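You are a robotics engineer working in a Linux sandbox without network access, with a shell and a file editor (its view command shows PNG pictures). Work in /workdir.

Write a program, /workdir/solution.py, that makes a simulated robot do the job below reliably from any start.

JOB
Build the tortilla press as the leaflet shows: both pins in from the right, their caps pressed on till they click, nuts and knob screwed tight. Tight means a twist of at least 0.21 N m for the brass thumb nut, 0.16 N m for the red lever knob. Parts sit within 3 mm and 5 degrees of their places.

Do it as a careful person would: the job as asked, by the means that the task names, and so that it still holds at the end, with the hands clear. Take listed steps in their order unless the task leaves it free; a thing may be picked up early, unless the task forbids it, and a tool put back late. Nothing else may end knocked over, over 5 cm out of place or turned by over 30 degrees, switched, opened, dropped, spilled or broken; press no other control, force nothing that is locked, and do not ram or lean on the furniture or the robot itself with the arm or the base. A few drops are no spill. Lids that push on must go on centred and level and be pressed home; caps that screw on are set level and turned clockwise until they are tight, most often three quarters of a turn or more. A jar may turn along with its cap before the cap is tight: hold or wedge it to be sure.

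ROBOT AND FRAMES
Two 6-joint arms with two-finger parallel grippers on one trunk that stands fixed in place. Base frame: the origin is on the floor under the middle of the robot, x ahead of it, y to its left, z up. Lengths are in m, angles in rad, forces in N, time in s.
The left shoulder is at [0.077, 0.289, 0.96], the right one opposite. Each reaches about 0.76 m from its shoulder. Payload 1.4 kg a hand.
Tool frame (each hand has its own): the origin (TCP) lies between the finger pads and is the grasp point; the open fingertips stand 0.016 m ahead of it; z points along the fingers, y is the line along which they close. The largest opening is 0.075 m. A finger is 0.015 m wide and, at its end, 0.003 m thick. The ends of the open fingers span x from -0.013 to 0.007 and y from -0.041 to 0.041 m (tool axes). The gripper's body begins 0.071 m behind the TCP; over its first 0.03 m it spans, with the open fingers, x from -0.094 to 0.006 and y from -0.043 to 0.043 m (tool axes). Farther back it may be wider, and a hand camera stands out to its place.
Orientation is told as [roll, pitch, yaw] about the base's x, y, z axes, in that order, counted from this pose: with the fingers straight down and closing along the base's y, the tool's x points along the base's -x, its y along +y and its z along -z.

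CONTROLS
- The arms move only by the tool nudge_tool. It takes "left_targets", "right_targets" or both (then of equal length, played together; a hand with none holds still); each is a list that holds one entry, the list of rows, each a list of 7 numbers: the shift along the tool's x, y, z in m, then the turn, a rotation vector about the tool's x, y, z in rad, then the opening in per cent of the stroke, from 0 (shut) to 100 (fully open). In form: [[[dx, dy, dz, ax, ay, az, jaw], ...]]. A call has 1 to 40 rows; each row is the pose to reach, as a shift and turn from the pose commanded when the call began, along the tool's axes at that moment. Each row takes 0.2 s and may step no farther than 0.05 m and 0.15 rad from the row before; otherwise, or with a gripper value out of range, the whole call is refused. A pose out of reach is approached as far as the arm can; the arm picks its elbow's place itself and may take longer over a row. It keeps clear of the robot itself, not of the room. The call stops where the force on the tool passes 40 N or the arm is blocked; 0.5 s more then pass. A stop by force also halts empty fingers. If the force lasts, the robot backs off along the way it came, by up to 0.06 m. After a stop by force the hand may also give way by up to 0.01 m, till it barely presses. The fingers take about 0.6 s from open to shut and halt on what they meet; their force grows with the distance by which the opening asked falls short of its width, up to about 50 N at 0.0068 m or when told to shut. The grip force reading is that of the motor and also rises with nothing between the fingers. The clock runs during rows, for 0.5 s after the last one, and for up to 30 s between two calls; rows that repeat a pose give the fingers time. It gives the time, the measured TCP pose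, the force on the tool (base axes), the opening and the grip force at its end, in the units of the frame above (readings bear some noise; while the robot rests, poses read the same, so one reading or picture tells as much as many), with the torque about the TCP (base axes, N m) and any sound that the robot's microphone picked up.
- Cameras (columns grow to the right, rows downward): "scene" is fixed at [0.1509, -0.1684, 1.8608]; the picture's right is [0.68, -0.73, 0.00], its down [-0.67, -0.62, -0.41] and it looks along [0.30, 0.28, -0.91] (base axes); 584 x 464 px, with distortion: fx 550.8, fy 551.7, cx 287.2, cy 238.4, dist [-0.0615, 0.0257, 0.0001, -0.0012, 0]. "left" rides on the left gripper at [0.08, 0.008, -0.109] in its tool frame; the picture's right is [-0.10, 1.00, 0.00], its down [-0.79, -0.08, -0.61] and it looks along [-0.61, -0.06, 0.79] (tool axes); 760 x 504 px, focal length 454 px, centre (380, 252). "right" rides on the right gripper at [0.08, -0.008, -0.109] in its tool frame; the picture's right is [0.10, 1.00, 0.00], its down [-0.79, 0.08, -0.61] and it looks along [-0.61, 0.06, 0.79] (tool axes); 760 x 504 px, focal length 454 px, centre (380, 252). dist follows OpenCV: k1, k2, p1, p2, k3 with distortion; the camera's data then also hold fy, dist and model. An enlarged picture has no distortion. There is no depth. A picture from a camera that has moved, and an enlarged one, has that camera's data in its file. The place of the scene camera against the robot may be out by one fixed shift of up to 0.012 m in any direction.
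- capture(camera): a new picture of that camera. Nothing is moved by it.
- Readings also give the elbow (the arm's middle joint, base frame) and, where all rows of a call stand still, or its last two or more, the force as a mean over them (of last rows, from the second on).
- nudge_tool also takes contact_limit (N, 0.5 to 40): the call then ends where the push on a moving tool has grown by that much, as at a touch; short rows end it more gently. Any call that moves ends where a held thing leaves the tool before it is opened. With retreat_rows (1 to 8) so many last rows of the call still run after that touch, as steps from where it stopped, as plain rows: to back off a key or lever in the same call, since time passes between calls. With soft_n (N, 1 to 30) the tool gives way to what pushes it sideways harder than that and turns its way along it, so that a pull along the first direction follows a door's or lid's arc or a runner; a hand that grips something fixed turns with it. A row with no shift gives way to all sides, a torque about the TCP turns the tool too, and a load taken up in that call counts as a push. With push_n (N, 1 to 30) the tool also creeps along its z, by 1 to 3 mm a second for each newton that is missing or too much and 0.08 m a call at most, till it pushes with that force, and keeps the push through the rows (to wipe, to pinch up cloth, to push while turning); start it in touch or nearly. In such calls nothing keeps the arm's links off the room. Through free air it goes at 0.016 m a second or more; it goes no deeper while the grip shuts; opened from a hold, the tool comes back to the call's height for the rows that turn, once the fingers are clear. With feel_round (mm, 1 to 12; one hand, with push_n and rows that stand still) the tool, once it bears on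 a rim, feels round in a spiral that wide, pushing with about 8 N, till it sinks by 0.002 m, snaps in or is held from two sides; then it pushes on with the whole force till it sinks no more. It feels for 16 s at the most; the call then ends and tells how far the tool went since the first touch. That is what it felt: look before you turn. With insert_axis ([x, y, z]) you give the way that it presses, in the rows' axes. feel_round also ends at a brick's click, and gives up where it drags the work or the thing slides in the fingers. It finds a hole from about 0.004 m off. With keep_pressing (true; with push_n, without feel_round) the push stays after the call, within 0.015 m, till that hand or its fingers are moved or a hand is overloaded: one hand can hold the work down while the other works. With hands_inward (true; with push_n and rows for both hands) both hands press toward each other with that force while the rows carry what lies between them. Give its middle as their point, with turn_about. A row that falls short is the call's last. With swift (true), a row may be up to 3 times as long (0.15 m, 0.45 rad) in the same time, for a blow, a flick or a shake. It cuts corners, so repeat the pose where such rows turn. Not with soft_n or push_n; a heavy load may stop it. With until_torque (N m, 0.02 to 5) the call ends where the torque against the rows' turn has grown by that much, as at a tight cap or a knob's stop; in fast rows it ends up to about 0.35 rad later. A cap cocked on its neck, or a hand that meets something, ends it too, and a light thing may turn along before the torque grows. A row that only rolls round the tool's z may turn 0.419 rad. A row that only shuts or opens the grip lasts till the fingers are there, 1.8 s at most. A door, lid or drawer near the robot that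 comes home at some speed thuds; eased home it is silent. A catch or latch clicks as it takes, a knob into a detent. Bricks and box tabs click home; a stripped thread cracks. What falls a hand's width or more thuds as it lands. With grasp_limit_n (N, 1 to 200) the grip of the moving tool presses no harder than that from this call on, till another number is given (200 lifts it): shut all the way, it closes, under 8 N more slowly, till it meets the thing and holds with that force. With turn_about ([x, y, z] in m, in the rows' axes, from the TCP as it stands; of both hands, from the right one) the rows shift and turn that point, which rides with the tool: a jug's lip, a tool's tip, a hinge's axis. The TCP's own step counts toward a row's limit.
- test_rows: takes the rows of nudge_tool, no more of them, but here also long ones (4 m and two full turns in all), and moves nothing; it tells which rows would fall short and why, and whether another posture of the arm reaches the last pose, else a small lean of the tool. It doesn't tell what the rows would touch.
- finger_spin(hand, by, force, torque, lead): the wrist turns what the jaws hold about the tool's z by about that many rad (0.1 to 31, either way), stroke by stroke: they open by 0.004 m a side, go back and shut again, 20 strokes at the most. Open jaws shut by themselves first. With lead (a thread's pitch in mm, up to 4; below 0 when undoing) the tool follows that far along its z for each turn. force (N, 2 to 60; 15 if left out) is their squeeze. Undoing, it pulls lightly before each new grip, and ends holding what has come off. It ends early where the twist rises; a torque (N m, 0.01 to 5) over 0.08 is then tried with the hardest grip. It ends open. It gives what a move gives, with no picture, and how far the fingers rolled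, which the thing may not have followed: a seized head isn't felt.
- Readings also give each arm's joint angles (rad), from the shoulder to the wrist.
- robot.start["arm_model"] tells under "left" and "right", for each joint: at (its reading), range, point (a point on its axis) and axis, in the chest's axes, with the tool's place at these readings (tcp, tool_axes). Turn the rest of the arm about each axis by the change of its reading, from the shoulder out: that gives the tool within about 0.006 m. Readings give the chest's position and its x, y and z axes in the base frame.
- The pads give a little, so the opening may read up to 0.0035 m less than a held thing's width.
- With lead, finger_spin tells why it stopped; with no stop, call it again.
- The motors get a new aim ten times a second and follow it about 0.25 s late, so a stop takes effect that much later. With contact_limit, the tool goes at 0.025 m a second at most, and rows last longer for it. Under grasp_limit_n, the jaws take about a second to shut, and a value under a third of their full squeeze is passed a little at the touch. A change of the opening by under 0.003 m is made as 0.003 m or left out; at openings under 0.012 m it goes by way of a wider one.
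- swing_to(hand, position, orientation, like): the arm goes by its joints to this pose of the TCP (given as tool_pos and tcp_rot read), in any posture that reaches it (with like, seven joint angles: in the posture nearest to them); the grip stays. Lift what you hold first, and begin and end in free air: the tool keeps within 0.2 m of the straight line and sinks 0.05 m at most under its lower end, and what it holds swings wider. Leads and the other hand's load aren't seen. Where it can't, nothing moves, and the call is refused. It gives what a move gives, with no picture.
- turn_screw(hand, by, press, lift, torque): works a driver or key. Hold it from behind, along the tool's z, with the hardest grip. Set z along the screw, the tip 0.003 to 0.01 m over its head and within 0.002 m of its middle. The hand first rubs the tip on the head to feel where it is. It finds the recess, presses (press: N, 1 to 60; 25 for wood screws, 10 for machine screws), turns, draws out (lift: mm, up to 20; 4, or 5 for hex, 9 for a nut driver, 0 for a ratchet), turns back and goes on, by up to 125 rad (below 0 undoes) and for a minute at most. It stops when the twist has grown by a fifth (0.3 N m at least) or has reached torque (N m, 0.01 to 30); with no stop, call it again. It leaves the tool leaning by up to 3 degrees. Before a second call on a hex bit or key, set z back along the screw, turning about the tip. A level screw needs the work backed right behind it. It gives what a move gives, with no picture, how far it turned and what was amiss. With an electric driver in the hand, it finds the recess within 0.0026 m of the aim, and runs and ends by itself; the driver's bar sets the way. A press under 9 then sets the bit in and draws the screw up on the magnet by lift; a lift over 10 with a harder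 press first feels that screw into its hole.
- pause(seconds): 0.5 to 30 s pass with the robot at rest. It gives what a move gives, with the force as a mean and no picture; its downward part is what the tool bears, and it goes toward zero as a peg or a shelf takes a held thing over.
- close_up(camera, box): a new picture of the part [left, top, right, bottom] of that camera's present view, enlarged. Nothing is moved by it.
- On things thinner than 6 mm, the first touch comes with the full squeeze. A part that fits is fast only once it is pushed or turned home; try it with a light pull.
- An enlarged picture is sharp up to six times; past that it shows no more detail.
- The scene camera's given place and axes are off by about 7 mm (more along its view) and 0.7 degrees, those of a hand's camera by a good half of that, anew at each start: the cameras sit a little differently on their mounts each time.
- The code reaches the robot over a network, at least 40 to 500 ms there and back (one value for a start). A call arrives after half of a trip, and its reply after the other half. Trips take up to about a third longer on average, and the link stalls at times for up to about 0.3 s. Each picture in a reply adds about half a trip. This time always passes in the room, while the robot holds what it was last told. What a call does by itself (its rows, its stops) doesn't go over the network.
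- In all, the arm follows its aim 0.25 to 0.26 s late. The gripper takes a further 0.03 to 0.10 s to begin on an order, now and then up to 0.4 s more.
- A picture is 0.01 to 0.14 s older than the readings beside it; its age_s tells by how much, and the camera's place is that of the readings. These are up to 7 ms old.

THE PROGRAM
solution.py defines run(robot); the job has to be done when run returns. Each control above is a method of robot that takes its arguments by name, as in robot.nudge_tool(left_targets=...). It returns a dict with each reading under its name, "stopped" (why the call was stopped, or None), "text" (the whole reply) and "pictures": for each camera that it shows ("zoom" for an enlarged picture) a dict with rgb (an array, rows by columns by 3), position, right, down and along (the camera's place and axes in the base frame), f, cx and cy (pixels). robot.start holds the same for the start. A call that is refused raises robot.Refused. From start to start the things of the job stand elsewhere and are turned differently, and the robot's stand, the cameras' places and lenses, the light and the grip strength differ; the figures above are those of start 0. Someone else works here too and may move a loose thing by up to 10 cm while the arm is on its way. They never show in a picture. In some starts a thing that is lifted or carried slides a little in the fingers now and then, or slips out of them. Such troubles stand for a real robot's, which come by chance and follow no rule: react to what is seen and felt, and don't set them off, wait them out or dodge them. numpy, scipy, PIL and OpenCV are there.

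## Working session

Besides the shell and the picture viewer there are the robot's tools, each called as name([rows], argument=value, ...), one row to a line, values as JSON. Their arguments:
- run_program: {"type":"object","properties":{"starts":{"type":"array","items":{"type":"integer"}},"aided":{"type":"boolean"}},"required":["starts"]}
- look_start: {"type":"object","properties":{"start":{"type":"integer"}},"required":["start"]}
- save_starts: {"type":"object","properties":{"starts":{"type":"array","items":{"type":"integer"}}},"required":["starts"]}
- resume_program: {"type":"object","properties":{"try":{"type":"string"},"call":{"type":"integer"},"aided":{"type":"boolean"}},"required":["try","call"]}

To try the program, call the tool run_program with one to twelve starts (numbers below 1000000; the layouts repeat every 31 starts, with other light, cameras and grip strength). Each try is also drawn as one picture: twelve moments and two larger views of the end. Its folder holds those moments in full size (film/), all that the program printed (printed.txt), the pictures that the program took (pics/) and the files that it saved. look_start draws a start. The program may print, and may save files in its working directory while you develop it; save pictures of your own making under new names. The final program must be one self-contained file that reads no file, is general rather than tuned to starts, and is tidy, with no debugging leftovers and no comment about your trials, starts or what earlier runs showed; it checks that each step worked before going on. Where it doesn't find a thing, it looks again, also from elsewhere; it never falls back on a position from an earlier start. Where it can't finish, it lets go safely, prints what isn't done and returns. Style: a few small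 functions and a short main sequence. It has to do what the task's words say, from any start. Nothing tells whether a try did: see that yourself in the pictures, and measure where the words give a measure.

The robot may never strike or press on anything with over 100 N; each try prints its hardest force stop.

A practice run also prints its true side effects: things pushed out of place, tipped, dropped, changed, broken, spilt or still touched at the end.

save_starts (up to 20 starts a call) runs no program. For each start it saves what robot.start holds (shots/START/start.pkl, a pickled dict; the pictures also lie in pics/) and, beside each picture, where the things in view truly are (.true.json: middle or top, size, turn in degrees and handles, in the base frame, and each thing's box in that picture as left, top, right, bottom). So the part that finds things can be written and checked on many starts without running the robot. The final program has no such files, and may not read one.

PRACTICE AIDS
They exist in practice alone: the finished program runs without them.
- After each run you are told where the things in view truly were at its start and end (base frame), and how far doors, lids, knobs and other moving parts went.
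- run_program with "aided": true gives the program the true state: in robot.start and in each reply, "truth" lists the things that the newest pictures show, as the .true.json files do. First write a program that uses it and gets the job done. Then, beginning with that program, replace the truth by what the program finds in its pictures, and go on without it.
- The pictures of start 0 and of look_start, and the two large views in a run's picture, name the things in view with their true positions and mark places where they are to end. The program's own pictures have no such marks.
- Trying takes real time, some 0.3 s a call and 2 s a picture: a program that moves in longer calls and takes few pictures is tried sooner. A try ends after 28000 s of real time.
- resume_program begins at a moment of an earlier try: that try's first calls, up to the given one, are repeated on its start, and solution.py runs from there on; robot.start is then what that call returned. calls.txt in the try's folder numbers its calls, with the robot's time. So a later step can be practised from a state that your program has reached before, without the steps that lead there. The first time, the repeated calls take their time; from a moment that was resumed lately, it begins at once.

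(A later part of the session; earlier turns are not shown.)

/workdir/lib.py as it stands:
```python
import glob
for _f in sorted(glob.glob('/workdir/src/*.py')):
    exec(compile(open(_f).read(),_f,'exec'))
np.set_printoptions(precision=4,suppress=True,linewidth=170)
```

```bash
cd /workdir && cat src/j_hand.py src/l_main.py
```

```text
# ---------------------------------------------------------------- picking up and putting down

def underside(kind, T):
    return place(T, kind.shape.corners)[:, 2].min()


def table_station(cell, arm, part, T, *ignored):
    """The station for picking a part up from a pose, or putting it down there."""
    chocks = .0035 * (part.kind is CAP and part.cradled and T is part.pose)
    floor = underside(part.kind, T) + max(chocks, .001)
    return Station(arm, part.kind, [pose(.03 * Z) @ T, T], cell.obstacles(part, *ignored), floor)


def spot_under(part):
    """The point of the table under a part, and how far round it the table is known to be level."""
    return np.r_[place(part.pose, part.kind.centre)[:2], underside(part.kind, part.pose)], part.kind.shape.radius


def resting_places(cell, part, *ignored):
    """Free poses in which the part can be put down for a while, each with an extra cost."""
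    kind, plate, solids = part.kind, cell.parts["plate"], cell.obstacles(part, *ignored)
    points = [point for point, size in cell.spots + [spot_under(part)] * (not part.cradled and not part.parent) if size > .6 * kind.shape.radius]
    if kind.shape.radius > .09 and not kind.is_round:
        points = [point + [x, y, 0] for point in points for x, y in product((0, -.04), (0, -.035, .035))]
    if plate in cell.built and kind is not LEVER:
        points += [place(plate.pose, [x, y, .022]) for x, y in product((-.045, -.012, .04), (-.052, .052))]
        points += [place(plate.pose, [x, 0, .0398]) for x in (-.056, -.04) if kind not in (LONG_PIN, SHORT_PIN)]
    if cell.parts["fork"] not in cell.built and kind.shape.radius < .04:
        points += [place(cell.base.pose, [-.108, y, .0303]) for y in (-.03, 0, .03)]
    for point, rest in product(points, kind.rests):
        upright = abs(rest[2, 2]) > .9
        rest = pose(point - place(rest, kind.centre) * [1, 1, 0]) @ rest
        for k in range(1 if upright and kind.is_round else 12):
            T = spin(Z, k * np.pi / 6 + np.arctan2(*cell.base.pose[1::-1, 0]), point) @ rest
            cloud = place(T, kind.shape.skin) + MM * Z
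            need = np.minimum(.7 * (cloud[:, 2] - point[2]), .007)
            if all((shape.distance(place(inv(P), cloud)) > need).all() for shape, P in nearby(solids, cloud)):
                yield 0 if upright else 2, T


def plan_fetch(cell, part, goals, *ignored):
    """The legs of the cheapest way to bring a part to a goal, by up to two resting places, as if some parts were not there."""
    def both_arms(T):
        return [table_station(cell, arm, part, T, *ignored) for arm in cell.arms]

    def legs(starts, ends):
        return [[start, end] for start in starts for end in ends if start.arm is end.arm]

    starts = both_arms(part.pose)
    plans = [(0, [leg]) for leg in legs(starts, goals)]
    if best_plan(plans)[0] > 7 and len(goals) <= 2:
        rests = [(cost + 1, both_arms(T)) for cost, T in resting_places(cell, part, *ignored)]
        plans += [(cost, [first, last]) for cost, rest in rests for first in legs(starts, rest) for last in legs(rest, goals)]
        if not best_plan(plans)[1]:
            outs = [(cost, rest, leg) for cost, rest in rests for leg in legs(starts, rest) if best_plan([(0, [leg])])[1]]
            ins = [(cost, rest, leg) for cost, rest in rests for leg in legs(rest, goals) if best_plan([(0, [leg])])[1]]
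            plans = [(a + b, [first, middle, last]) for (a, out, first), (b, back, last) in product(outs[:40], ins[:40])
                     for middle in legs(out, back)]
    return best_plan(plans)[1]


def take_hold(cell, arm, part, grasp, like):
    """Closes the fingers on a part, steering by the hand's camera."""
    hold = like @ grasp.tool
    park(cell, arm.partner)
    travel(cell, arm, joints_for(arm.side, part.pose @ hold @ BACK), grasp.opening)
    arm.grasp = grasp
    for back in (.018, 0):
        if part not in look(cell, arm, part):
            part.doubt(4, 4)
            if part not in look(cell, arm, part):
                raise Trouble(f"the {part.name} is not where it was")
        if back:
            arm.settle(part.pose @ hold @ pose(-back * Z), 1.5 * MM)
    for raised in (0, .002):
        arm.settle(pose(raised * Z) @ part.pose @ hold, 1.2 * MM)
        off = twist(inv(arm.pose) @ part.pose @ hold) * [1, 0, 1, 0, 1, 0]
        arm.grasp = Grasp(hold @ inv(pose(off[:3], off[3:])), grasp.width, 0)
        arm.grip(0)
        if abs(arm.width - grasp.width + .001) < .0025:
            return
        arm.grip(grasp.opening)
    raise Trouble(f"the fingers missed the {part.name}")


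def take_over(arm, part):
    """From now on the part goes with the hand that has closed on it."""
    part.attach(arm, arm.pose @ inv(arm.grasp.tool))
    part.doubt([1, .3, 1], [1, 2, 1], arm.pose @ pose(.008 * Z))
    arm.held = part


def pick_up(cell, part, station, g):
    arm, kind = station.arm, part.kind
    take_hold(cell, arm, part, station.grasps[g], kind.likes[station.best_like(g)])
    if part.cradled:
        cell.cradles.append((CRADLES[kind], part.pose))
    elif underside(kind, part.pose) < BOARD + .01 and abs(part.pose[2, 2]) > .995:
        cell.spots.append(spot_under(part))
    take_over(arm, part)
    part.cradled, arm.carrying = False, True
    start = arm.pose
    arm.move(pose(.012 * Z) @ start, .006)
    if arm.pose[2, 3] < start[2, 3] + .004:
        let_go(cell, arm)
        raise Trouble(f"the {part.name} is stuck")
    arm.move(pose(.035 * Z) @ start, .01)
    check_load(arm)


def see_load(cell, arm):
    """Looks at how the held part sits in the fingers."""
    for _ in range(3):
        seen = look(cell, arm, arm.held)
        if arm.held in seen:
            break
        check_load(arm)
        arm.held.doubt([3, .3, 3], [1, 6, 1], arm.pose @ pose(.008 * Z))
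    return seen


def as_held(station):
    """The same station for the grasp that the hand now has, which may be less roomy than the one planned."""
    arm, part = station.arm, station.arm.held
    return Station(arm, part.kind, station.poses, station.solids, station.floor,
                   [Grasp(inv(part.local), arm.grasp.width - .008, 0)], station.force, .004, station.extra)


def carry(cell, station):
    """Takes the held part to the first pose of a station, and gives the like turn of the part that suits it."""
    arm, part = station.arm, station.arm.held
    see_load(cell, arm)
    station = as_held(station)
    like = station.best_like(0)
    if like is None:
        raise Trouble(f"the {part.name} sits badly in the fingers")
    travel(cell, arm, station.q[0, like, 0])
    return part.kind.likes[like]


def let_go(cell, arm, mate=None):
    """Takes all load off the fingers, opens them and draws back."""
    part, arm.carrying = arm.held, False
    with suppress(Trouble):
        arm.follow([arm.joints])
    if part:
        part.attach(mate, part.pose, part_spread(part.kind, part.pose, 1, 1.5))
    opening, arm.held, arm.grasp = arm.grasp.opening, None, None
    arm.grip(opening)
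    arm.move(arm.pose @ BACK, .012)


def put_down(cell, station):
    arm, part = station.arm, station.arm.held
    T = station.poses[-1] @ carry(cell, station)
    see_load(cell, arm)
    arm.settle(pose(.008 * Z) @ T @ inv(part.local), 1.5 * MM)
    for depth in (0, .003, .006, .009, .012):
        arm.move(pose(-depth * Z) @ T @ inv(part.local), .004)
        if underside(part.kind, part.pose) - underside(part.kind, T) + depth > .0018:
            break
    let_go(cell, arm)
    part.doubt(2, 3)


def places_aside(cell, arms, part, passage=()):
    """The stations for putting a part down clear of a passage."""
    stations = []
    for cost, T in resting_places(cell, part):
        gap = gap_between(passage, [(part.kind.shape, T)]) if passage else 1
        for arm in arms if gap > .008 else ():
            stations.append(table_station(cell, arm, part, T))
            stations[-1].extra = cost + 5 * norm(T[:2, 3] - cell.origin[:2]) + 200 * max(.02 - gap, 0)
    return stations


def set_aside(cell, arm):
    """Puts the held part down wherever the grip that the hand has allows it."""
    legs = best_station([as_held(station) for station in places_aside(cell, [arm], arm.held)])
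    if not legs:
        raise Trouble(f"there is no place to put the {arm.held.name} down")
    park(cell, arm.partner)
    put_down(cell, legs[0][0][0])


def swept(part, legs):
    """The solids of a part and of the hand round it, all along the stations of a plan."""
    for station, g in ((station, g) for leg, g in legs for station in leg):
        yield from ((part.kind.shape, T) for T in station.poses)
        yield from (solid for q in station.q[g, station.best_like(g)] for solid in arm_solids(station.arm.side, q, .04)[:4])


def make_room(cell, part, poses, plan):
    """Puts aside the loose parts that stand in the way of a part or a plan for it. If there were none, gives the plan."""
    loose = {other: [(other.kind.shape, other.pose)] for other in cell.parts.values()
             if other.known and not other.parent and other not in (cell.base, part)}
    blocking = [other for other in loose if gap_between([(part.kind.shape, T) for T in poses], loose[other]) < .005]
    perched = [other for other in loose if other in blocking or underside(other.kind, other.pose) > BOARD + .015]
    for ignored in dict.fromkeys(map(tuple, (blocking, perched, loose))):
        if legs := plan(*ignored):
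            break
    else:
        raise Trouble(f"no grasp brings the {part.name} to its place")
    cell.passage += swept(part, legs)
    blocking = [other for other in ignored if gap_between(list(swept(part, legs)), loose[other]) < .02]
    for other in blocking:
        put_down(cell, fetch(cell, other, lambda: plan_fetch(cell, other, places_aside(cell, cell.arms, other, cell.passage))))
    return None if blocking else legs


def fetch(cell, part, plan):
    """Takes a part up for the last leg of a plan, which is made anew after each leg; gives the station where that ends."""
    for _ in range(5):
        locate(cell, part)
        if legs := plan():
            (start, end), g = legs[0]
            pick_up(cell, part, start, g)
            if len(legs) == 1:
                return end
            put_down(cell, end)
        elif legs is not None:
            break
    raise Trouble(f"the {part.name} could not be brought to another place")
# ---------------------------------------------------------------- the job

def across(x, y, z):
    """The seat of a pin whose head is at this point on the right."""
    return frame(np.array([x, y, z]) * MM, X, -Y)


def cap_seat(pin):
    return pose((CAP.entry - pin.entry) * Z, np.pi * X)


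STEPS = [("plate", "base", pose([0, 0, .0303]), 4, place_part),
         ("long pin", "base", across(95, -85, 42.1), 4, fit_pin),
         ("first cap", "long pin", cap_seat(LONG_PIN), 27, fit_cap),
         ("block", "plate", pose([.0261, 0, .0398]), 20, place_part),
         ("fork", "base", pose([-.11, 0, .0303]), 10, place_part),
         ("first nut", "base", pose([-.11, .068, .0423]), 3, screw_on),
         ("second nut", "base", pose([-.11, -.068, .0423]), 3, screw_on),
         ("lever", "fork", pose([0, 0, .0742]), 4, place_part),
         ("short pin", "fork", across(0, -30, 75.5), 4, fit_pin),
         ("second cap", "short pin", cap_seat(SHORT_PIN), 27, fit_cap),
         ("knob", "lever", pose([.2287, 0, .0121]), 3, screw_on)]


def verify(cell, seat):
    """Looks whether a part has stayed in its place, and from then on counts it as part of the press."""
    part = seat.part
    for built in cell.built[1:]:
        built.doubt(.4, .15)
    if not inspect(cell, part, seat.pose()[:3, 3] if part.kind.is_round else None):
        raise Trouble(f"the {part.name} does not show in its place")
    if not seat.holds(.0025, .004 if part.kind.is_round else .002):
        raise Trouble(f"the {part.name} is not home")
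    info = inv(spread(.7, .3))
    cell.belief.update(np.eye(len(cell.belief.cov))[part.slot], info, info @ twist(inv(part.local) @ seat.local))
    cell.built.append(part)


def free_hands(cell, seat):
    for arm in cell.arms:
        with suppress(Trouble):
            check_load(arm)
        if arm.held and not (arm.held is seat.part and seat.entered()):
            set_aside(cell, arm)
        elif arm.grasp:
            let_go(cell, arm, seat.mate)


def do_step(cell, seat, join):
    """Joins a part to the press; after any trouble, frees the hands, finds the press again and starts over, ever more differently."""
    for attempt in range(9):
        cell.passage = []
        for arm in cell.arms:
            arm.whim = min(max(attempt - 1, 0), 2)
        try:
            if attempt:
                free_hands(cell, seat)
                locate(cell, cell.base)
                locate(cell, seat.part)
            join(cell, seat)
            return verify(cell, seat)
        except Exception as trouble:
            print(f"{seat.part.name}: {trouble}")
    with suppress(Trouble):
        free_hands(cell, seat)
    raise Trouble(f"the {seat.part.name} could not be fitted")


def run(robot):
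    cell = Cell(robot)
    try:
        survey(cell)
        for name, mate, local, force, join in STEPS:
            if cell.parts[name] not in cell.built:
                do_step(cell, Seat(cell.parts[name], cell.parts[mate], local, force), join)
    except Trouble as trouble:
        print(f"Stopped: {trouble}. Not done:", ", ".join(name for name, *_ in STEPS if cell.parts[name] not in cell.built))
    for arm in cell.arms:
        with suppress(Trouble):
            park(cell, arm)
```

```bash
cd /workdir && cat src/k_join.py; cat dev.py; cat build.py
```

```text
# ---------------------------------------------------------------- joining the parts

class Seat:
    """The place of a part on its mate, with the most force that it may take to get it there."""

    def __init__(self, part, mate, local, force, short=0.):
        self.part, self.mate, self.local, self.force = part, mate, local @ pose(short * Z), force
        self.entry = part.kind.entry - short

    def short(self, height):
        return Seat(self.part, self.mate, self.local, self.force, height)

    def pose(self, height=0.):
        return self.mate.pose @ self.local @ pose(height * Z)

    def tool(self, height, aside=(0, 0)):
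        return self.pose(height) @ pose([*aside, 0]) @ inv(self.part.local)

    def lead(self):
        """The held part's leading point, in the tool's axes."""
        return place(self.part.local, self.part.kind.lead)

    def offset(self):
        """Where the part's leading point is, counted from where it belongs."""
        return place(inv(self.pose()) @ self.part.pose, self.part.kind.lead) - self.part.kind.lead

    def match(self):
        """Gives the seat that like turn about its axis which the part has."""
        kind, T = self.part.kind, inv(self.pose()) @ self.part.pose
        roll, step = np.arctan2(T[1, 0], T[0, 0]), 2 * np.pi / len(kind.likes)
        self.local = self.local @ spin(Z, roll if kind.is_round else round(roll / step) * step)

    def doubt(self, view=None, solids=()):
        """How far across the seat the leading point may be off: as it is, or after a picture from a view."""
        things, axes = (self.part, self.mate), frame(place(self.part.pose, self.part.kind.lead), *self.pose()[:3, 1:3].T)
        rates = np.concatenate([adjoint(inv(axes)) @ thing.rates() for thing in things])
        cov = rates @ self.part.belief.cov @ rates.T + np.tile(spread(3, 1), (2, 2))
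        for thing, rows in zip(things, np.split(np.eye(12), 2)) if view else ():
            edges, rows = Edges(view, thing.kind.shape, thing.pose, solids), adjoint(inv(thing.pose) @ axes) @ rows
            info, _ = edges.evidence(edges.trust * (norm(place(thing.pose, edges.at) - axes[:3, 3]) < .1), edges.trust)
            cov = cov @ inv(np.eye(12) + rows.T @ info @ rows @ cov)
        apart = np.eye(2, 12) - np.eye(2, 12, 6)
        return np.sqrt(np.linalg.eigvalsh(apart @ cov @ apart.T)[1])

    def holds(self, height, play=.004):
        """Whether the part sits squarely in its seat, at most this far from home."""
        if not (self.part.known and self.mate.known):
            return False
        self.match()
        offset, turn = self.offset(), twist(inv(self.pose()) @ self.part.pose)[3:]
        return -.004 < offset[2] < height and norm(offset[:2]) < play and norm(turn) < (9 if self.part.kind.is_round else 4) * DEG

    def entered(self):
        return self.holds(self.entry - .004)

    def push(self, force):
        return wrench(place(self.part.pose, self.part.kind.centre), -force * self.pose()[:3, 2])

    def way(self, height):
        return [self.pose(h) for h in np.linspace(height, 0, 3 + int(height / .07))]

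    def stations(self, cell, arms, height, grasps=None, *ignored):
        """The stations for taking the part home from a height, as if some other parts were not there."""
        return [Station(arm, self.part.kind, self.way(height), cell.obstacles(self.part, *ignored), BOARD + .003, grasps, self.force)
                for arm in arms]


def watch(cell, arm, seat):
    """Looks with the free hand's camera at the held part and its mate, from where that tells the most."""
    watcher, part = arm.partner, seat.part
    focus = place(part.pose, part.kind.lead)
    sweeps = [solid for h in (0, seat.entry / 2) for solid in arm_solids(arm.side, joints_for(arm.side, seat.tool(h)), .075)]
    if watcher.grasp or not aim_camera(cell, watcher, viewpoints(watcher, focus, .3),
                                       lambda view, solids: -8 * np.log(seat.doubt(view, solids)), sweeps):
        return []
    return look(cell, watcher, part, focus=focus)


def approach(cell, arm, seat, gap, aside=(0, 0)):
    T = seat.tool(seat.entry + gap, aside)
    if clearance(arm, joints_for(arm.side, T), arm.width, cell.obstacles()).min() < -.004:
        raise Trouble(f"the {seat.part.name} sits badly in the fingers")
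    arm.settle(T, MM, seat.lead())


def align(cell, arm, seat, views):
    """Lines the held part up with its seat, as seen from its own hand and from so many other sides or more."""
    seen = see_load(cell, arm)
    for count in range(views + 2):
        if count >= views and seat.doubt() < .0007:
            break
        seen += watch(cell, arm, seat)
        if seat.part in seen and set(seen) & set(cell.built):
            approach(cell, arm, seat, .007)
    if seat.part not in seen or not (set(seen) & set(cell.built) or arm.partner.grasp):
        raise Trouble(f"the {seat.part.name} and the press do not show as expected")


def drive(arm, seat, aside=(0, 0), most=None):
    """Pushes the held part toward home in short steps, harder where it sticks; tells whether it got there."""
    force, free = 0, arm.torque
    while (height := seat.offset()[2]) > .0008:
        entering = height > seat.entry - .004
        if height > seat.entry - .03 and not force:
            arm.steer(seat.tool(height, aside), seat.lead())
        step = min(height + .001, .003 if entering else .006)
        arm.follow([joints_for(arm.side, seat.tool(height - step, aside))], push=seat.push(force))
        check_load(arm, .1)
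        if entering and norm(arm.torque - free) > .3:
            return False
        if height - seat.offset()[2] > .3 * step:
            force = max(force - 1, 0)
        elif force >= (2 if entering else most or seat.force):
            return height < .0025
        else:
            force += 1 + force // 3
    return True


def peck(cell, arm, seat, most=None):
    """Tries to get the held part into its seat, a little to the side where it does not go in at once."""
    for count, aside in enumerate(np.r_[np.zeros((2, 2)), place(spin(Z, np.arange(8) * 2.4), .0015 * X)[:, :2]]):
        align(cell, arm, seat, 1 if count else 2)
        approach(cell, arm, seat, .004, aside)
        drive(arm, seat, aside, most)
        cell.base.doubt([.7, .7, 0], [0, 0, .3])
        check_load(arm, .5)
        see_load(cell, arm)
        if seat.offset()[2] < .002 or seat.offset()[2] < seat.entry - .004 and drive(arm, seat, aside, most):
            return
        arm.move(seat.tool(seat.entry + .007), .008)
        check_load(arm, .5)
    raise Trouble(f"the {seat.part.name} does not go into its place")


def bring(cell, seat, arms):
    """Clears the way to a seat and brings the part before it; gives the arm that holds it."""
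    def plan(*ignored):
        return plan_fetch(cell, seat.part, seat.stations(cell, arms, seat.entry + .02, None, *ignored), *ignored)

    goal = fetch(cell, seat.part, lambda: make_room(cell, seat.part, seat.way(seat.entry + .02), plan))
    seat.local = seat.local @ carry(cell, goal)
    return goal.arm


def place_part(cell, seat, arms=None):
    arm = bring(cell, seat, arms or cell.arms)
    peck(cell, arm, seat)
    let_go(cell, arm, seat.mate)


def plan_regrasp(cell, seat, arms, *ignored):
    """How to grip a part that sticks in its seat, so that the hand can get it home; a pin by its head."""
    seat.match()
    stations = seat.stations(cell, arms, max(seat.offset()[2], 0), HEAD_GRASPS if seat.part.kind is LONG_PIN else None, *ignored)
    for station in stations if seat.part.kind.torque else ():
        station.favour_long_strokes()
    return best_station(stations)


def room_to_regrasp(cell, seat, arms):
    return make_room(cell, seat.part, [seat.part.pose], partial(plan_regrasp, cell, seat, arms))


def regrasp(cell, seat, arms):
    """Grips a part in its seat, after making room if both hands are free; gives the arm that does."""
    legs = not any(arm.grasp for arm in cell.arms) and room_to_regrasp(cell, seat, arms) or plan_regrasp(cell, seat, arms)
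    if not legs:
        raise Trouble(f"the {seat.part.name} is out of reach")
    ((station,), g), = legs
    take_hold(cell, station.arm, seat.part, station.grasps[g], seat.part.kind.likes[station.best_like(g)])
    return station.arm


def fit_pin(cell, seat):
    """The long pin is carried by its shaft, where it balances, and gripped anew for the second half of its way."""
    arm = cell.left_of_press().partner
    if not seat.entered():
        place_part(cell, seat.short(.085 * (seat.part.kind is LONG_PIN)), [arm])
    if seat.offset()[2] > .002:
        regrasp(cell, seat, [arm])
        take_over(arm, seat.part)
        see_load(cell, arm)
        drive(arm, seat)
        let_go(cell, arm, seat.mate)


def press_together(cell, arm, seat):
    """Presses the cap on ever harder till it clicks, with the other hand pushing back on the pin."""
    brace, stay, force = arm.partner, arm.partner.joints, 0
    while force < seat.force and cell.clicks() == cell.caps():
        force += 3
        brace.follow([stay] * 2, push=-seat.push(force))
        arm.follow([joints_for(arm.side, seat.tool(seat.offset()[2] - MM))] * 2, push=seat.push(force))
    for force in range(force - 4, -4, -4):
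        for hand, way in ((arm, 1), (brace, -1)):
            hand.follow([hand.joints], push=seat.push(way * max(force, 0)))


def press_cap(cell, seat, pin):
    arm = cell.left_of_press()
    if seat.entered():
        take_over(regrasp(cell, seat, [arm]), seat.part)
    else:
        room_to_regrasp(cell, pin, [arm.partner])
        align(cell, bring(cell, seat, [arm]), seat, 2)
    regrasp(cell, pin, [arm.partner])
    if not seat.entered():
        peck(cell, arm, seat.short(.003), 4)
    press_together(cell, arm, seat)
    let_go(cell, arm, seat.mate)
    for force in (2, 4):
        arm.partner.follow([arm.partner.joints], push=pin.push(force))
    let_go(cell, arm.partner)


def fit_cap(cell, seat):
    """The click tells that the cap is fast; the pin is left pushed home."""
    if cell.clicks() == cell.caps():
        press_cap(cell, seat, Seat(seat.mate, seat.mate.parent, seat.mate.local, seat.force))
    if cell.clicks() == cell.caps():
        raise Trouble(f"the {seat.part.name} has not clicked")
    seat.part.attach(seat.mate, seat.pose(), spread(.3, .5))
    seat.mate.doubt([0, 0, 2], 0, seat.mate.pose)


def free_turn(cell, arm, seat, way):
    """How far the hand can turn round a part in its seat, from where it first gripped it."""
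    angles = way * np.arange(72) * .05
    q = joints_for(arm.side, seat.part.pose @ spin(Z, angles) @ arm.grasp.tool)
    gaps = clearance(arm, q, arm.grasp.width + .008, cell.obstacles(seat.part) + arm.partner.solids()).min(1)
    free = (room(q - arm.errors[0]) > .13) & (gaps > min(gaps[0], 0) - .0005)
    return angles[np.argmin(np.r_[free[1:], False])]


def go_back(arm, part, angle, first):
    """Opens the fingers, turns back round the part and grips it again."""
    angles = np.r_[angle, np.linspace(angle, first, int(abs(first - angle) / .12) + 2), first]
    arm.follow(joints_for(arm.side, part.pose @ spin(Z, angles) @ arm.grasp.tool), arm.grasp.width + .008)
    arm.grip(0)


def stroke(arm, seat, angle, turn):
    """Turns the part clockwise with a light push, and gives the twist that this takes in the end."""
    part, turns = seat.part, np.linspace(0, turn, int(turn / .11) + 2)[1:]
    sunk = min(turn * PITCH / (2 * np.pi), max(seat.offset()[2], 0))
    poses = spin(Z, angle - turns)
    poses[:, 2, 3] = -sunk * turns / turn
    arm.follow(joints_for(arm.side, part.pose @ poses @ arm.grasp.tool), push=seat.push(2), rest=3)
    if abs(arm.width - arm.grasp.width + .001) > .004 or arm.miss(part.pose @ poses[-1] @ arm.grasp.tool) > .007:
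        raise Trouble(f"the fingers have lost the {part.name}")
    part.attach(seat.mate, seat.pose(seat.offset()[2] - sunk), spread([.3, .3, 1.2], .3))
    return arm.torque @ seat.pose()[:3, 2]


def tighten(cell, arm, seat, angle, twists, pace):
    """Turns stroke by stroke, in short ones once the twist rises, till that is well above what the part needs."""
    part, need = seat.part, seat.part.kind.torque
    for count in range(400):
        idle = np.clip(np.median(twists), .06, .15)
        if count > 1 and np.mean(twists[-2:]) > idle + 1.6 * need or count > 9 and np.mean(twists[-10:]) > idle + 1.15 * need:
            return angle
        if count % 5 == 1:
            look(cell, arm, part)
        first, last = (free_turn(cell, arm, seat, way) for way in (1, -1))
        if angle < last + min(.25, (first - last) / 2) or not count and len(twists) > 1:
            go_back(arm, part, angle, first)
            angle = first
        slack = max(seat.offset()[2] - .0025, 0) * 2 * np.pi / PITCH
        turn = max(min(slack + (.06 if max(twists[-2:]) > idle + .07 else pace), angle - last), .03)
        twists.append(stroke(arm, seat, angle, turn))
        angle -= turn
    raise Trouble(f"the {part.name} does not get tight")


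def centre_lever(cell, arm):
    """Swings the lever by its knob to the middle of its play."""
    for _ in range(2):
        aside = (inv(cell.base.pose) @ arm.pose @ inv(arm.grasp.tool))[1, 3]
        arm.move(pose(-aside * cell.base.pose[:3, 1]) @ arm.pose)


def screw_on(cell, seat):
    """Sets a part on its thread and tightens it, then tries its tightness with a new grip."""
    if not seat.entered():
        place_part(cell, seat.short(THREAD))
        seat.part.doubt([0, 0, 2], 0)
    arm, angle, twists = regrasp(cell, seat, cell.arms), 0, [0]
    for pace in (.25, .1):
        angle = tighten(cell, arm, seat, angle, twists, pace)
    if seat.part.kind is KNOB:
        look(cell, arm, seat.part)
        centre_lever(cell, arm)
    let_go(cell, arm)
# ======== development tracing (never in the final file)
import pickle,time,os,sys,json,traceback,io
np.set_printoptions(precision=1,suppress=True,linewidth=200,floatmode='fixed')
NAMES={'press base':['base'],'pressing plate':['plate'],'pressure block':['block'],'lever fork':['fork'],'press lever':['lever'],'long pin':['long pin'],'short pin':['short pin'],'red pin cap':['first cap','second cap'],'brass thumb nut':['first nut','second nut'],'red lever knob':['knob']}
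class Dev: n=0;t=0;depth=0;cell=None;looks=[];out=None;truth={};calls=[];robot=None
def log(*a):
    Dev.out.write(f"{Dev.n:4d} {Dev.t:6.1f} "+' '*Dev.depth+' '.join(str(x) for x in a)+'\n');Dev.out.flush()
def things_of(t,T):
    if isinstance(t,dict):
        if 'name' in t: T.append(t)
        else:
            for v in t.values(): things_of(v,T)
    elif isinstance(t,list):
        for v in t: things_of(v,T)
    return T
class Spy:
    def __init__(s,robot): s.robot=robot;s.start=robot.start;s.Refused=robot.Refused
    def __getattr__(s,name):
        if name.startswith('__'): raise AttributeError(name)
        def call(**k):
            try: r=getattr(s.robot,name)(**k)
            except s.robot.Refused as e: Dev.n+=1;log('REFUSED',name,e);raise
            Dev.n+=1;Dev.t=r.get('time',Dev.t);Dev.truth=things_of(r.get('truth'),[]) or Dev.truth
            Dev.calls.append((Dev.n,name,k,{a:b for a,b in r.items() if a not in('pictures','truth')}))
            if name in('capture','close_up'):
                Dev.pic=(Dev.n,r['pictures'][k['camera'] if name=='capture' else 'zoom']);Dev.saved=False
            else:
                side=k.get('hand') or [a for a in('left','right') if a+'_targets' in k][0] if name!='pause' else 'left'
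                rows=len(k[side+'_targets'][0]) if side+'_targets' in k else ''
                extra=[l for l in r['text'].splitlines() if not l.startswith(('time','left_','right_','chest','left joints','right joints'))]
                log('.',name[:5],side[0],rows,{a:b for a,b in k.items() if a not in('left_targets','right_targets','hand','position','like','orientation')} or '',
                    f"w{r[side+'_grip_width']*1e3:.1f} g{r[side+'_gripper_force']} F{r.get(side+'_mean force',r[side+'_contact_force'])} T{r[side+'_wrist_torque']}",'STOP '+str(r['stopped']) if r['stopped'] else '',*extra)
            return r
        return call
def truth_error(part):
    ts=[t for t in Dev.truth if part.name in NAMES.get(t['name'],())]
    if not ts or not part.known: return ''
    t=min(ts,key=lambda t:norm(part.middle-t['centre']))
    return f"err{(part.middle-t['centre'])*1e3} true tilt {t['tilt']} yaw {t['yaw']}"
def statics():
    out={}
    for k,v in globals().items():
        if isinstance(v,(Kind,Shape)): out[k]=v
        if isinstance(v,Kind): out[k+'.shape']=v.shape
        if isinstance(v,dict) and k.isupper():
            for i,x in enumerate(v.values()):
                if isinstance(x,Shape): out[f'{k}.{i}']=x
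    out.update({k:globals()[k] for k in('Cell','Arm','Thing','Belief','Grasp','Seat')})
    return out
class Saver(pickle.Pickler):
    def persistent_id(s,o):
        if isinstance(o,Spy): return 'robot'
        if isinstance(o,(Kind,Shape,type)): return next((k for k,v in statics().items() if v is o),None)
class Loader(pickle.Unpickler):
    def persistent_load(s,k): return Dev.robot if k=='robot' else statics()[k]
def checkpoint(tag):
    if not Dev.cell: return
    for arm in Dev.cell.arms: arm.reply={k:v for k,v in arm.reply.items() if k not in('pictures','truth')}
    with open(f'cp_{Dev.n}.pkl','wb') as f: Saver(f).dump((Dev.n,Dev.cell))
    log('== checkpoint',tag)
def short(x):
    if isinstance(x,Thing): return x.name
    if isinstance(x,Arm): return x.side
    if isinstance(x,Seat): return 'seat of '+x.part.name
    if isinstance(x,(bool,np.bool_,int,str)) or x is None: return str(x)
    if isinstance(x,float): return f'{x:.4g}'
    if isinstance(x,Station): return f'station({x.arm.side})'
    if isinstance(x,(list,tuple)) and len(x)<5: return '['+','.join(short(y) for y in x)+']'
    return ''
def traced(name,cp=False):
    f=globals()[name]
    def g(*a,**k):
        if cp and Dev.cell: checkpoint(name)
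        log('>',name,*[short(x) for x in a if short(x)]);Dev.depth+=1;t0=time.process_time()
        try: r=f(*a,**k)
        except Trouble as e: Dev.depth-=1;log('<',name,'TROUBLE',e);raise
        Dev.depth-=1
        seat=next((x for x in a if isinstance(x,Seat)),None)
        note=f'offset {seat.offset()*1e3} turn {twist(inv(seat.pose())@seat.part.pose)[3:]/DEG}' if seat and seat.part.known else ''
        if r is not None or note or time.process_time()-t0>3: log('<',name,short(r),note,f'cpu {time.process_time()-t0:.0f}')
        return r
    globals()[name]=g
for _n in 'fetch insert regrasp survey hunt search inspect plan_fetch take_hold pick_up carry let_go put_down make_room watch press_together align drive park way_round press_cap screw_down verify recover tighten'.split():
    if _n in globals(): traced(_n)
for _n in 'recheck place_part fit_pin fit_cap screw_on peck stroke set_aside free_hands locate'.split(): traced(_n)
traced('do_step',True);STEPS=[(*s[:4],globals()[s[4].__name__ if 0 else n]) for s,n in zip(STEPS,[s[4].__name__ for s in STEPS])]
_print=print
def print(*a): log('PRINT',*a,'' if isinstance(sys.exc_info()[1],Trouble) else traceback.format_exc());_print(*a);checkpoint('trouble')
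_track=track
def track(cell,arm,picture,thing,shape=None):
    before=inv(arm.camera.pose)@thing.pose
    fit=_track(cell,arm,picture,thing,shape)
    if not Dev.saved:
        Dev.saved=True;cv2.imwrite(f'p{Dev.pic[0]}.jpg',picture.rgb[...,::-1],[1,95])
    if thing.kind:
        Dev.looks.append(dict(n=Dev.pic[0],f=picture.f,c=picture.centre,camera=arm.camera.pose,name=thing.name,pose=thing.pose,fit=fit.pose,good=fit.good,tool=arm.pose,width=arm.width,all={p.name:p.pose for p in cell.parts.values() if p.known},truth=Dev.truth))
        if not fit.hidden: log('see' if fit.good else 'NOT',arm.side[0],thing.name,f'n{len(fit.edges.at)} sh{fit.share:.2f} m{fit.merit:.2f}',fit.change[:3]*1e3,fit.change[3:]/DEG,truth_error(thing))
    return fit
_settle=Arm.settle
def settle(self,T,within,point=(0,0,.01)):
    _settle(self,T,within,point);log(f'settled {self.miss(T,point)*1e3:.1f}')
Arm.settle=settle
_Cell=Cell.__init__
def init(self,robot):
    _Cell(self,robot);Dev.cell=self
    if CONFIG.get('cp'):
        Dev.n,cell=Loader(open('/workdir/runs/'+CONFIG['cp'],'rb')).load()
        self.__dict__.update(cell.__dict__);self.arms[0].partner,self.arms[1].partner=self.arms[::-1]
        for a in self.arms: a.__dict__.setdefault('clicks',.5)
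Cell.__init__=init
_run=run
def run(robot):
    global survey
    Dev.out=open('trace.txt','w');Dev.robot=Spy(robot)
    if CONFIG.get('cp'): survey=lambda cell:None
    if CONFIG.get('steps'): del STEPS[CONFIG['steps']:]
    try: (globals().get('experiment') or _run)(Dev.robot)
    except Exception: log(traceback.format_exc());print(traceback.format_exc()[-600:])
    checkpoint('end');pickle.dump(Dev.looks,open('looks.pkl','wb'));pickle.dump(Dev.calls,open('calls.pkl','wb'))
    print('calls',Dev.n,'time',Dev.t,'cpu',round(time.process_time()))
"""build.py -> final; build.py dev [key=value ...] [extra.py] -> traced"""
import glob,sys
s='\n'.join(open(f).read().strip('\n')+'\n\n' for f in sorted(glob.glob('/workdir/src/*.py'))).rstrip('\n')+'\n'
if sys.argv[1:]:
    cfg={a.split('=')[0]:(int(v) if (v:=a.split('=')[1]).isdigit() else v) for a in sys.argv[1:] if '=' in a}
    s+=f'\n\nCONFIG={cfg!r}\n'+open('/workdir/dev.py').read()
    for f in sys.argv[1:]:
        if f.endswith('.py'): s+='\n\n'+open(f).read()
open('/workdir/solution.py','w').write(s)
print(len(s.splitlines()),'lines')
```

```bash
cd /workdir && cat sum.sh tr.sh show.py ed.py cp.py && for r in 32 39 46; do echo "=== $r"; grep -n "PRINT" runs/029_start$r/trace.txt | cut -c1-150; done
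```

```text
#!/bin/bash
# sum.sh RUN : short summary of a traced run
grep -E "PRINT|checkpoint|> do_step|< (stroke|drive|verify)|< recheck True|Error|heard|REFUSED|STOP|out of reach|> put_down" /workdir/runs/$1*/trace.txt | grep -v "checkpoint do_step" | sed 's/  */ /g; s/cpu [0-9]*//; s/\[ /[/g; s/offset //; s/ None//; s/seat of //' | sed -e 's/< stroke \([^ ]*\) \[[^]]* \([^ ]*\)\].*/S \1 \2/' | cut -c1-${W:-140} | awk '{ if ($3=="S") {printf "%.2f ",$4; s=1} else {if (s) print ""; s=0; print} }'
#!/bin/bash
# tr.sh RUN FROM TO [grep -v pattern]
awk -v a=$2 -v b=$3 '($1~/^[0-9]+$/ && $1>=a && $1<=b) || /^[A-Za-z<].*(Error|Trouble)/' /workdir/runs/$1*/trace.txt | grep -v -E "${4:-^$}" | sed -e 's/true tilt/t/; s/  */ /g; s/, /,/g; s/ cpu [0-9]*//; s/ None//; s/nudge //' | cut -c1-${W:-150}
"""show.py RUN n[:crop] ... : overlays of tracked parts on the pictures of these calls -> /tmp/m.png"""
from ov import *
from mont import mont
import sys,pickle
run=glob.glob('/workdir/runs/'+sys.argv[1]+'*')[0];looks=pickle.load(open(run+'/looks.pkl','rb'));K=dict(PARTS);ims=[]
for a in sys.argv[2:]:
    n,_,name=a.partition(':');raw=n.endswith('r');n=int(n.rstrip('r'));L=[l for l in looks if l['n']==n];l=L[-1]
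    pic=Picture(dict(rgb=cv2.imread(f'{run}/p{n}.jpg')[...,::-1].copy(),f=l['f'],cx=l['c'][0],cy=l['c'][1]),l['camera'])
    names=list(dict.fromkeys(x['name'] for x in L[::-1]));items=[] if raw else [(K[m].shape,l['all'][m]) for m in names]
    name=name.replace('_',' ')
    at=place(l['all'][name],K[name].lead) if name else None
    im=overlay(pic,items,hand_solids(l['tool'],l['width'])[1:],2 if name else 1,250 if name else None,at)
    im=np.ascontiguousarray(im);cv2.putText(im,str(n),(5,20),0,.7,(255,255,0),2);ims.append(im)
mont(ims,min(len(ims),3 if ims[0].shape[1]<600 else 2))
def sub(f,a,b):
    f=glob.glob(f'/workdir/src/{f}_*.py')[0] if len(f)==1 else f
    s=open(f).read();assert s.count(a)>=1,(f,a);open(f,'w').write(s.replace(a,b,1))
def put(f,start,end,text):
    f=glob.glob(f'/workdir/src/{f}_*.py')[0]
    s=open(f).read();a=s.index(start);b=s.index(end,a+1) if end else len(s);open(f,'w').write(s[:a]+text+s[b:])
import glob
from lib import *
import pickle,sys
CONFIG={}
_src=open('/workdir/dev.py').read()
exec(_src[:_src.index('def short')])
def load_cp(run,n):
    return Loader(open(glob.glob(f'/workdir/runs/{run}*')[0]+f'/cp_{n}.pkl','rb')).load()[1]
np.set_printoptions(precision=3,suppress=True,linewidth=170,floatmode='maxprec')
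=== 32
436: 225  452.5  PRINT long pin: the long pin is not home 
958: 461  741.3  PRINT first cap: the first cap does not go into its place 
1200: 582  941.1  PRINT first cap: the first cap has not clicked 
2689:1196 2223.7  PRINT second nut: the fingers have lost the second nut 
2775:1227 2280.4  PRINT second nut: the fingers have lost the second nut 
2852:1254 2344.0  PRINT second nut: the left arm was stopped 
2937:1285 2409.3  PRINT second nut: the fingers have lost the second nut 
3029:1314 2466.9  PRINT second nut: the fingers have lost the second nut 
3122:1347 2531.0  PRINT second nut: the left arm was stopped 
3213:1381 2604.4  PRINT second nut: the left arm was stopped 
3321:1441 2793.4  PRINT second nut: the base was not found 
4510:1931 3793.8  PRINT knob: the fingers have lost the knob 
4621:1963 3866.1  PRINT knob: the fingers have lost the knob 
4752:2025 4075.2  PRINT knob: the knob was not found 
4909:2087 4280.2  PRINT knob: the knob was not found 
5005:2127 4406.1  PRINT knob: the knob was not found 
5101:2168 4535.0  PRINT knob: the knob was not found 
5270:2243 4822.0  PRINT knob: the knob was not found 
5425:2297 5018.1  PRINT knob: the knob is not where it was 
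5565:2347 5178.7  PRINT knob: no free way for the right arm 
5569:2347 5178.7 PRINT Stopped: the knob could not be fitted. Not done: knob 
5577:2350 5190.9 PRINT calls 2350 time 5190.9 cpu 532 NoneType: None
=== 39
127:  56  176.4  PRINT plate: the left arm was stopped 
425: 197  499.5  PRINT long pin: the long pin is not home 
965: 430 1061.4  PRINT fork: the left arm was stopped 
1064: 471 1200.9  PRINT fork: the fork was not found 
1162: 511 1345.1  PRINT fork: the fork was not found 
1255: 549 1472.9  PRINT fork: the fork was not found 
1347: 587 1591.7  PRINT fork: the fork was not found 
1440: 625 1719.2  PRINT fork: the fork was not found 
1537: 664 1861.3  PRINT fork: the fork was not found 
1635: 705 2002.8  PRINT fork: the fork was not found 
1730: 743 2138.6  PRINT fork: the fork was not found 
1734: 743 2138.6 PRINT Stopped: the fork could not be fitted. Not done: fork, first nut, second nut, lever, short pin, second cap, knob 
1740: 744 2148.8 PRINT calls 744 time 2148.8 cpu 277 NoneType: None
=== 46
665: 323  654.5  PRINT first cap: the first cap has not clicked 
3159:1273 2790.7  PRINT second cap: no grasp brings the second cap to its place 
3219:1286 2870.8  PRINT second cap: no grasp brings the second cap to its place 
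3278:1298 2943.7  PRINT second cap: no grasp brings the second cap to its place 
3337:1310 3017.4  PRINT second cap: no grasp brings the second cap to its place 
3396:1322 3093.9  PRINT second cap: no grasp brings the second cap to its place 
3455:1334 3171.8  PRINT second cap: no grasp brings the second cap to its place 
3514:1346 3248.0  PRINT second cap: no grasp brings the second cap to its place 
3571:1358 3325.3  PRINT second cap: no grasp brings the second cap to its place 
3630:1370 3401.1  PRINT second cap: no grasp brings the second cap to its place 
3635:1370 3401.1 PRINT Stopped: the second cap could not be fitted. Not done: second cap, knob 
3641:1371 3438.3 PRINT calls 1371 time 3438.3 cpu 801 NoneType: None
```

```bash
cd /workdir && for r in 31 33 37 38 40 42 43 44 45; do echo "=== $r"; grep "PRINT" runs/029_start$r/trace.txt | cut -c1-130; tail -1 runs/029_start$r/trace.txt | cut -c1-60; done; ls runs/029_start46 | head -30
```

```text
=== 31
 799 1845.5  PRINT second nut: the fingers have lost the second nut 
 862 2096.5  PRINT second nut: the second nut was not found 
 911 2296.9  PRINT second nut: the second nut was not found 
 955 2468.1  PRINT second nut: the second nut was not found 
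1003 2665.6  PRINT second nut: the second nut was not found 
1057 2884.5  PRINT second nut: the second nut was not found 
1106 3081.0  PRINT second nut: the second nut was not found 
1153 3272.9  PRINT second nut: the second nut was not found 
1202 3480.5  PRINT second nut: the second nut was not found 
1202 3480.5 PRINT Stopped: the second nut could not be fitted. Not done: second nut, lever, short pin, second cap, knob 
1203 3487.5 PRINT calls 1203 time 3487.5 cpu 417 NoneType: None
1203 3487.5 == checkpoint trouble
=== 33
  43  149.6  PRINT plate: the left hand is held up by something 
 250  604.6  PRINT long pin: the long pin is not home 
 575 1398.9  PRINT first nut: the first nut is stuck 
 605 1490.8  PRINT first nut: the first nut is stuck 
 634 1581.7  PRINT first nut: the first nut is stuck 
 663 1672.0  PRINT first nut: the first nut is stuck 
2392 4983.9  PRINT second nut: the second nut does not get tight 
3602 7092.3  PRINT second nut: the second nut does not get tight 
4860 9277.3  PRINT second nut: the fingers have lost the second nut 
6164 11558.6  PRINT second nut: the second nut does not get tight 
6370 11942.3  PRINT second nut: the fingers have lost the second nut 
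6404 12042.0  PRINT second nut: the fingers have lost the second nut 
6445 12156.0  PRINT second nut: the fingers have lost the second nut 
7748 14452.1  PRINT second nut: the second nut does not get tight 
8317 15482.5  PRINT second nut: the fingers have lost the second nut 
8320 15487.3 PRINT Stopped: the second nut could not be fitted. Not done: second nut, lever, short pin, second cap, knob 
8321 15496.0 PRINT calls 8321 time 15496.0 cpu 682 NoneType: None
8321 15496.0 == checkpoint trouble
=== 37
 457  967.8  PRINT first nut: the first nut is not where it was 
1273 2750.2 PRINT calls 1273 time 2750.2 cpu 266 NoneType: None
1273 2750.2 == checkpoint trouble
=== 38
 198  446.7  PRINT long pin: the long pin is not home 
 724 1652.3  PRINT second nut: the second nut is stuck 
 752 1740.5  PRINT second nut: the second nut is stuck 
 849 2045.1  PRINT second nut: the fingers have lost the second nut 
 990 2362.3  PRINT lever: the lever is not where it was 
1164 2778.7  PRINT second cap: the fingers missed the second cap 
1195 2865.3  PRINT second cap: the fingers missed the second cap 
1227 2959.5  PRINT second cap: the fingers missed the second cap 
1361 3253.7  PRINT knob: the knob is not where it was 
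1385 3335.8  PRINT knob: the knob is not where it was 
1495 3616.4  PRINT knob: the fingers have lost the knob 
1607 3893.3  PRINT knob: the fingers have lost the knob 
1666 4015.5 PRINT calls 1666 time 4015.5 cpu 379 NoneType: None
1666 4015.5 == checkpoint trouble
=== 40
 970 2183.8  PRINT second cap: the fingers missed the second cap 
1180 2619.8  PRINT knob: the fingers have lost the knob 
1227 2765.6  PRINT knob: the fingers have lost the knob 
1325 2978.6 PRINT calls 1325 time 2978.6 cpu 307 NoneType: None
1325 2978.6 == checkpoint trouble
=== 42
 401  929.0  PRINT fork: the fork was not found 
 447 1095.0  PRINT fork: the fork was not found 
 544 1443.7  PRINT fork: the fork was not found 
 620 1709.5  PRINT fork: the fork was not found 
 664 1856.3  PRINT fork: the fork was not found 
 744 2139.4  PRINT fork: the fork was not found 
 788 2296.3  PRINT fork: the fork was not found 
 831 2447.0  PRINT fork: the fork was not found 
 874 2599.2  PRINT fork: the fork was not found 
 874 2599.2 PRINT Stopped: the fork could not be fitted. Not done: fork, first nut, second nut, lever, short pin, second cap, knob
 875 2605.2 PRINT calls 875 time 2605.2 cpu 333 NoneType: None
 875 2605.2 == checkpoint trouble
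=== 43
 859 2085.5  PRINT lever: the lever is not home 
1235 3034.1 PRINT calls 1235 time 3034.1 cpu 260 NoneType: None
1235 3034.1 == checkpoint trouble
=== 44
 356  800.5  PRINT block: the left arm was stopped 
 461 1089.8  PRINT fork: the fork was not found 
 504 1243.4  PRINT fork: the fork was not found 
 548 1400.7  PRINT fork: the fork was not found 
 591 1555.1  PRINT fork: the fork was not found 
 633 1700.1  PRINT fork: the fork was not found 
 675 1841.7  PRINT fork: the fork was not found 
 717 1987.1  PRINT fork: the fork was not found 
 760 2140.9  PRINT fork: the fork was not found 
 803 2289.0  PRINT fork: the fork was not found 
 803 2289.0 PRINT Stopped: the fork could not be fitted. Not done: fork, first nut, second nut, lever, short pin, second cap, knob
 804 2295.5 PRINT calls 804 time 2295.5 cpu 341 NoneType: None
 804 2295.5 == checkpoint trouble
=== 45
 850 1779.6  PRINT lever: the lever is not home 
1229 2601.5 PRINT calls 1229 time 2601.5 cpu 223 NoneType: None
1229 2601.5 == checkpoint trouble
calls.pkl
calls.txt
cp_1094.pkl
cp_1170.pkl
cp_1232.pkl
cp_1273.pkl
cp_1286.pkl
cp_1298.pkl
cp_1310.pkl
cp_1322.pkl
cp_1334.pkl
cp_1346.pkl
cp_1358.pkl
cp_1370.pkl
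cp_1371.pkl
cp_190.pkl
cp_22.pkl
cp_323.pkl
cp_548.pkl
cp_621.pkl
cp_667.pkl
cp_76.pkl
cp_884.pkl
film
film.png
looks.pkl
p10.jpg
p1000.jpg
p1008.jpg
p1014.jpg
```

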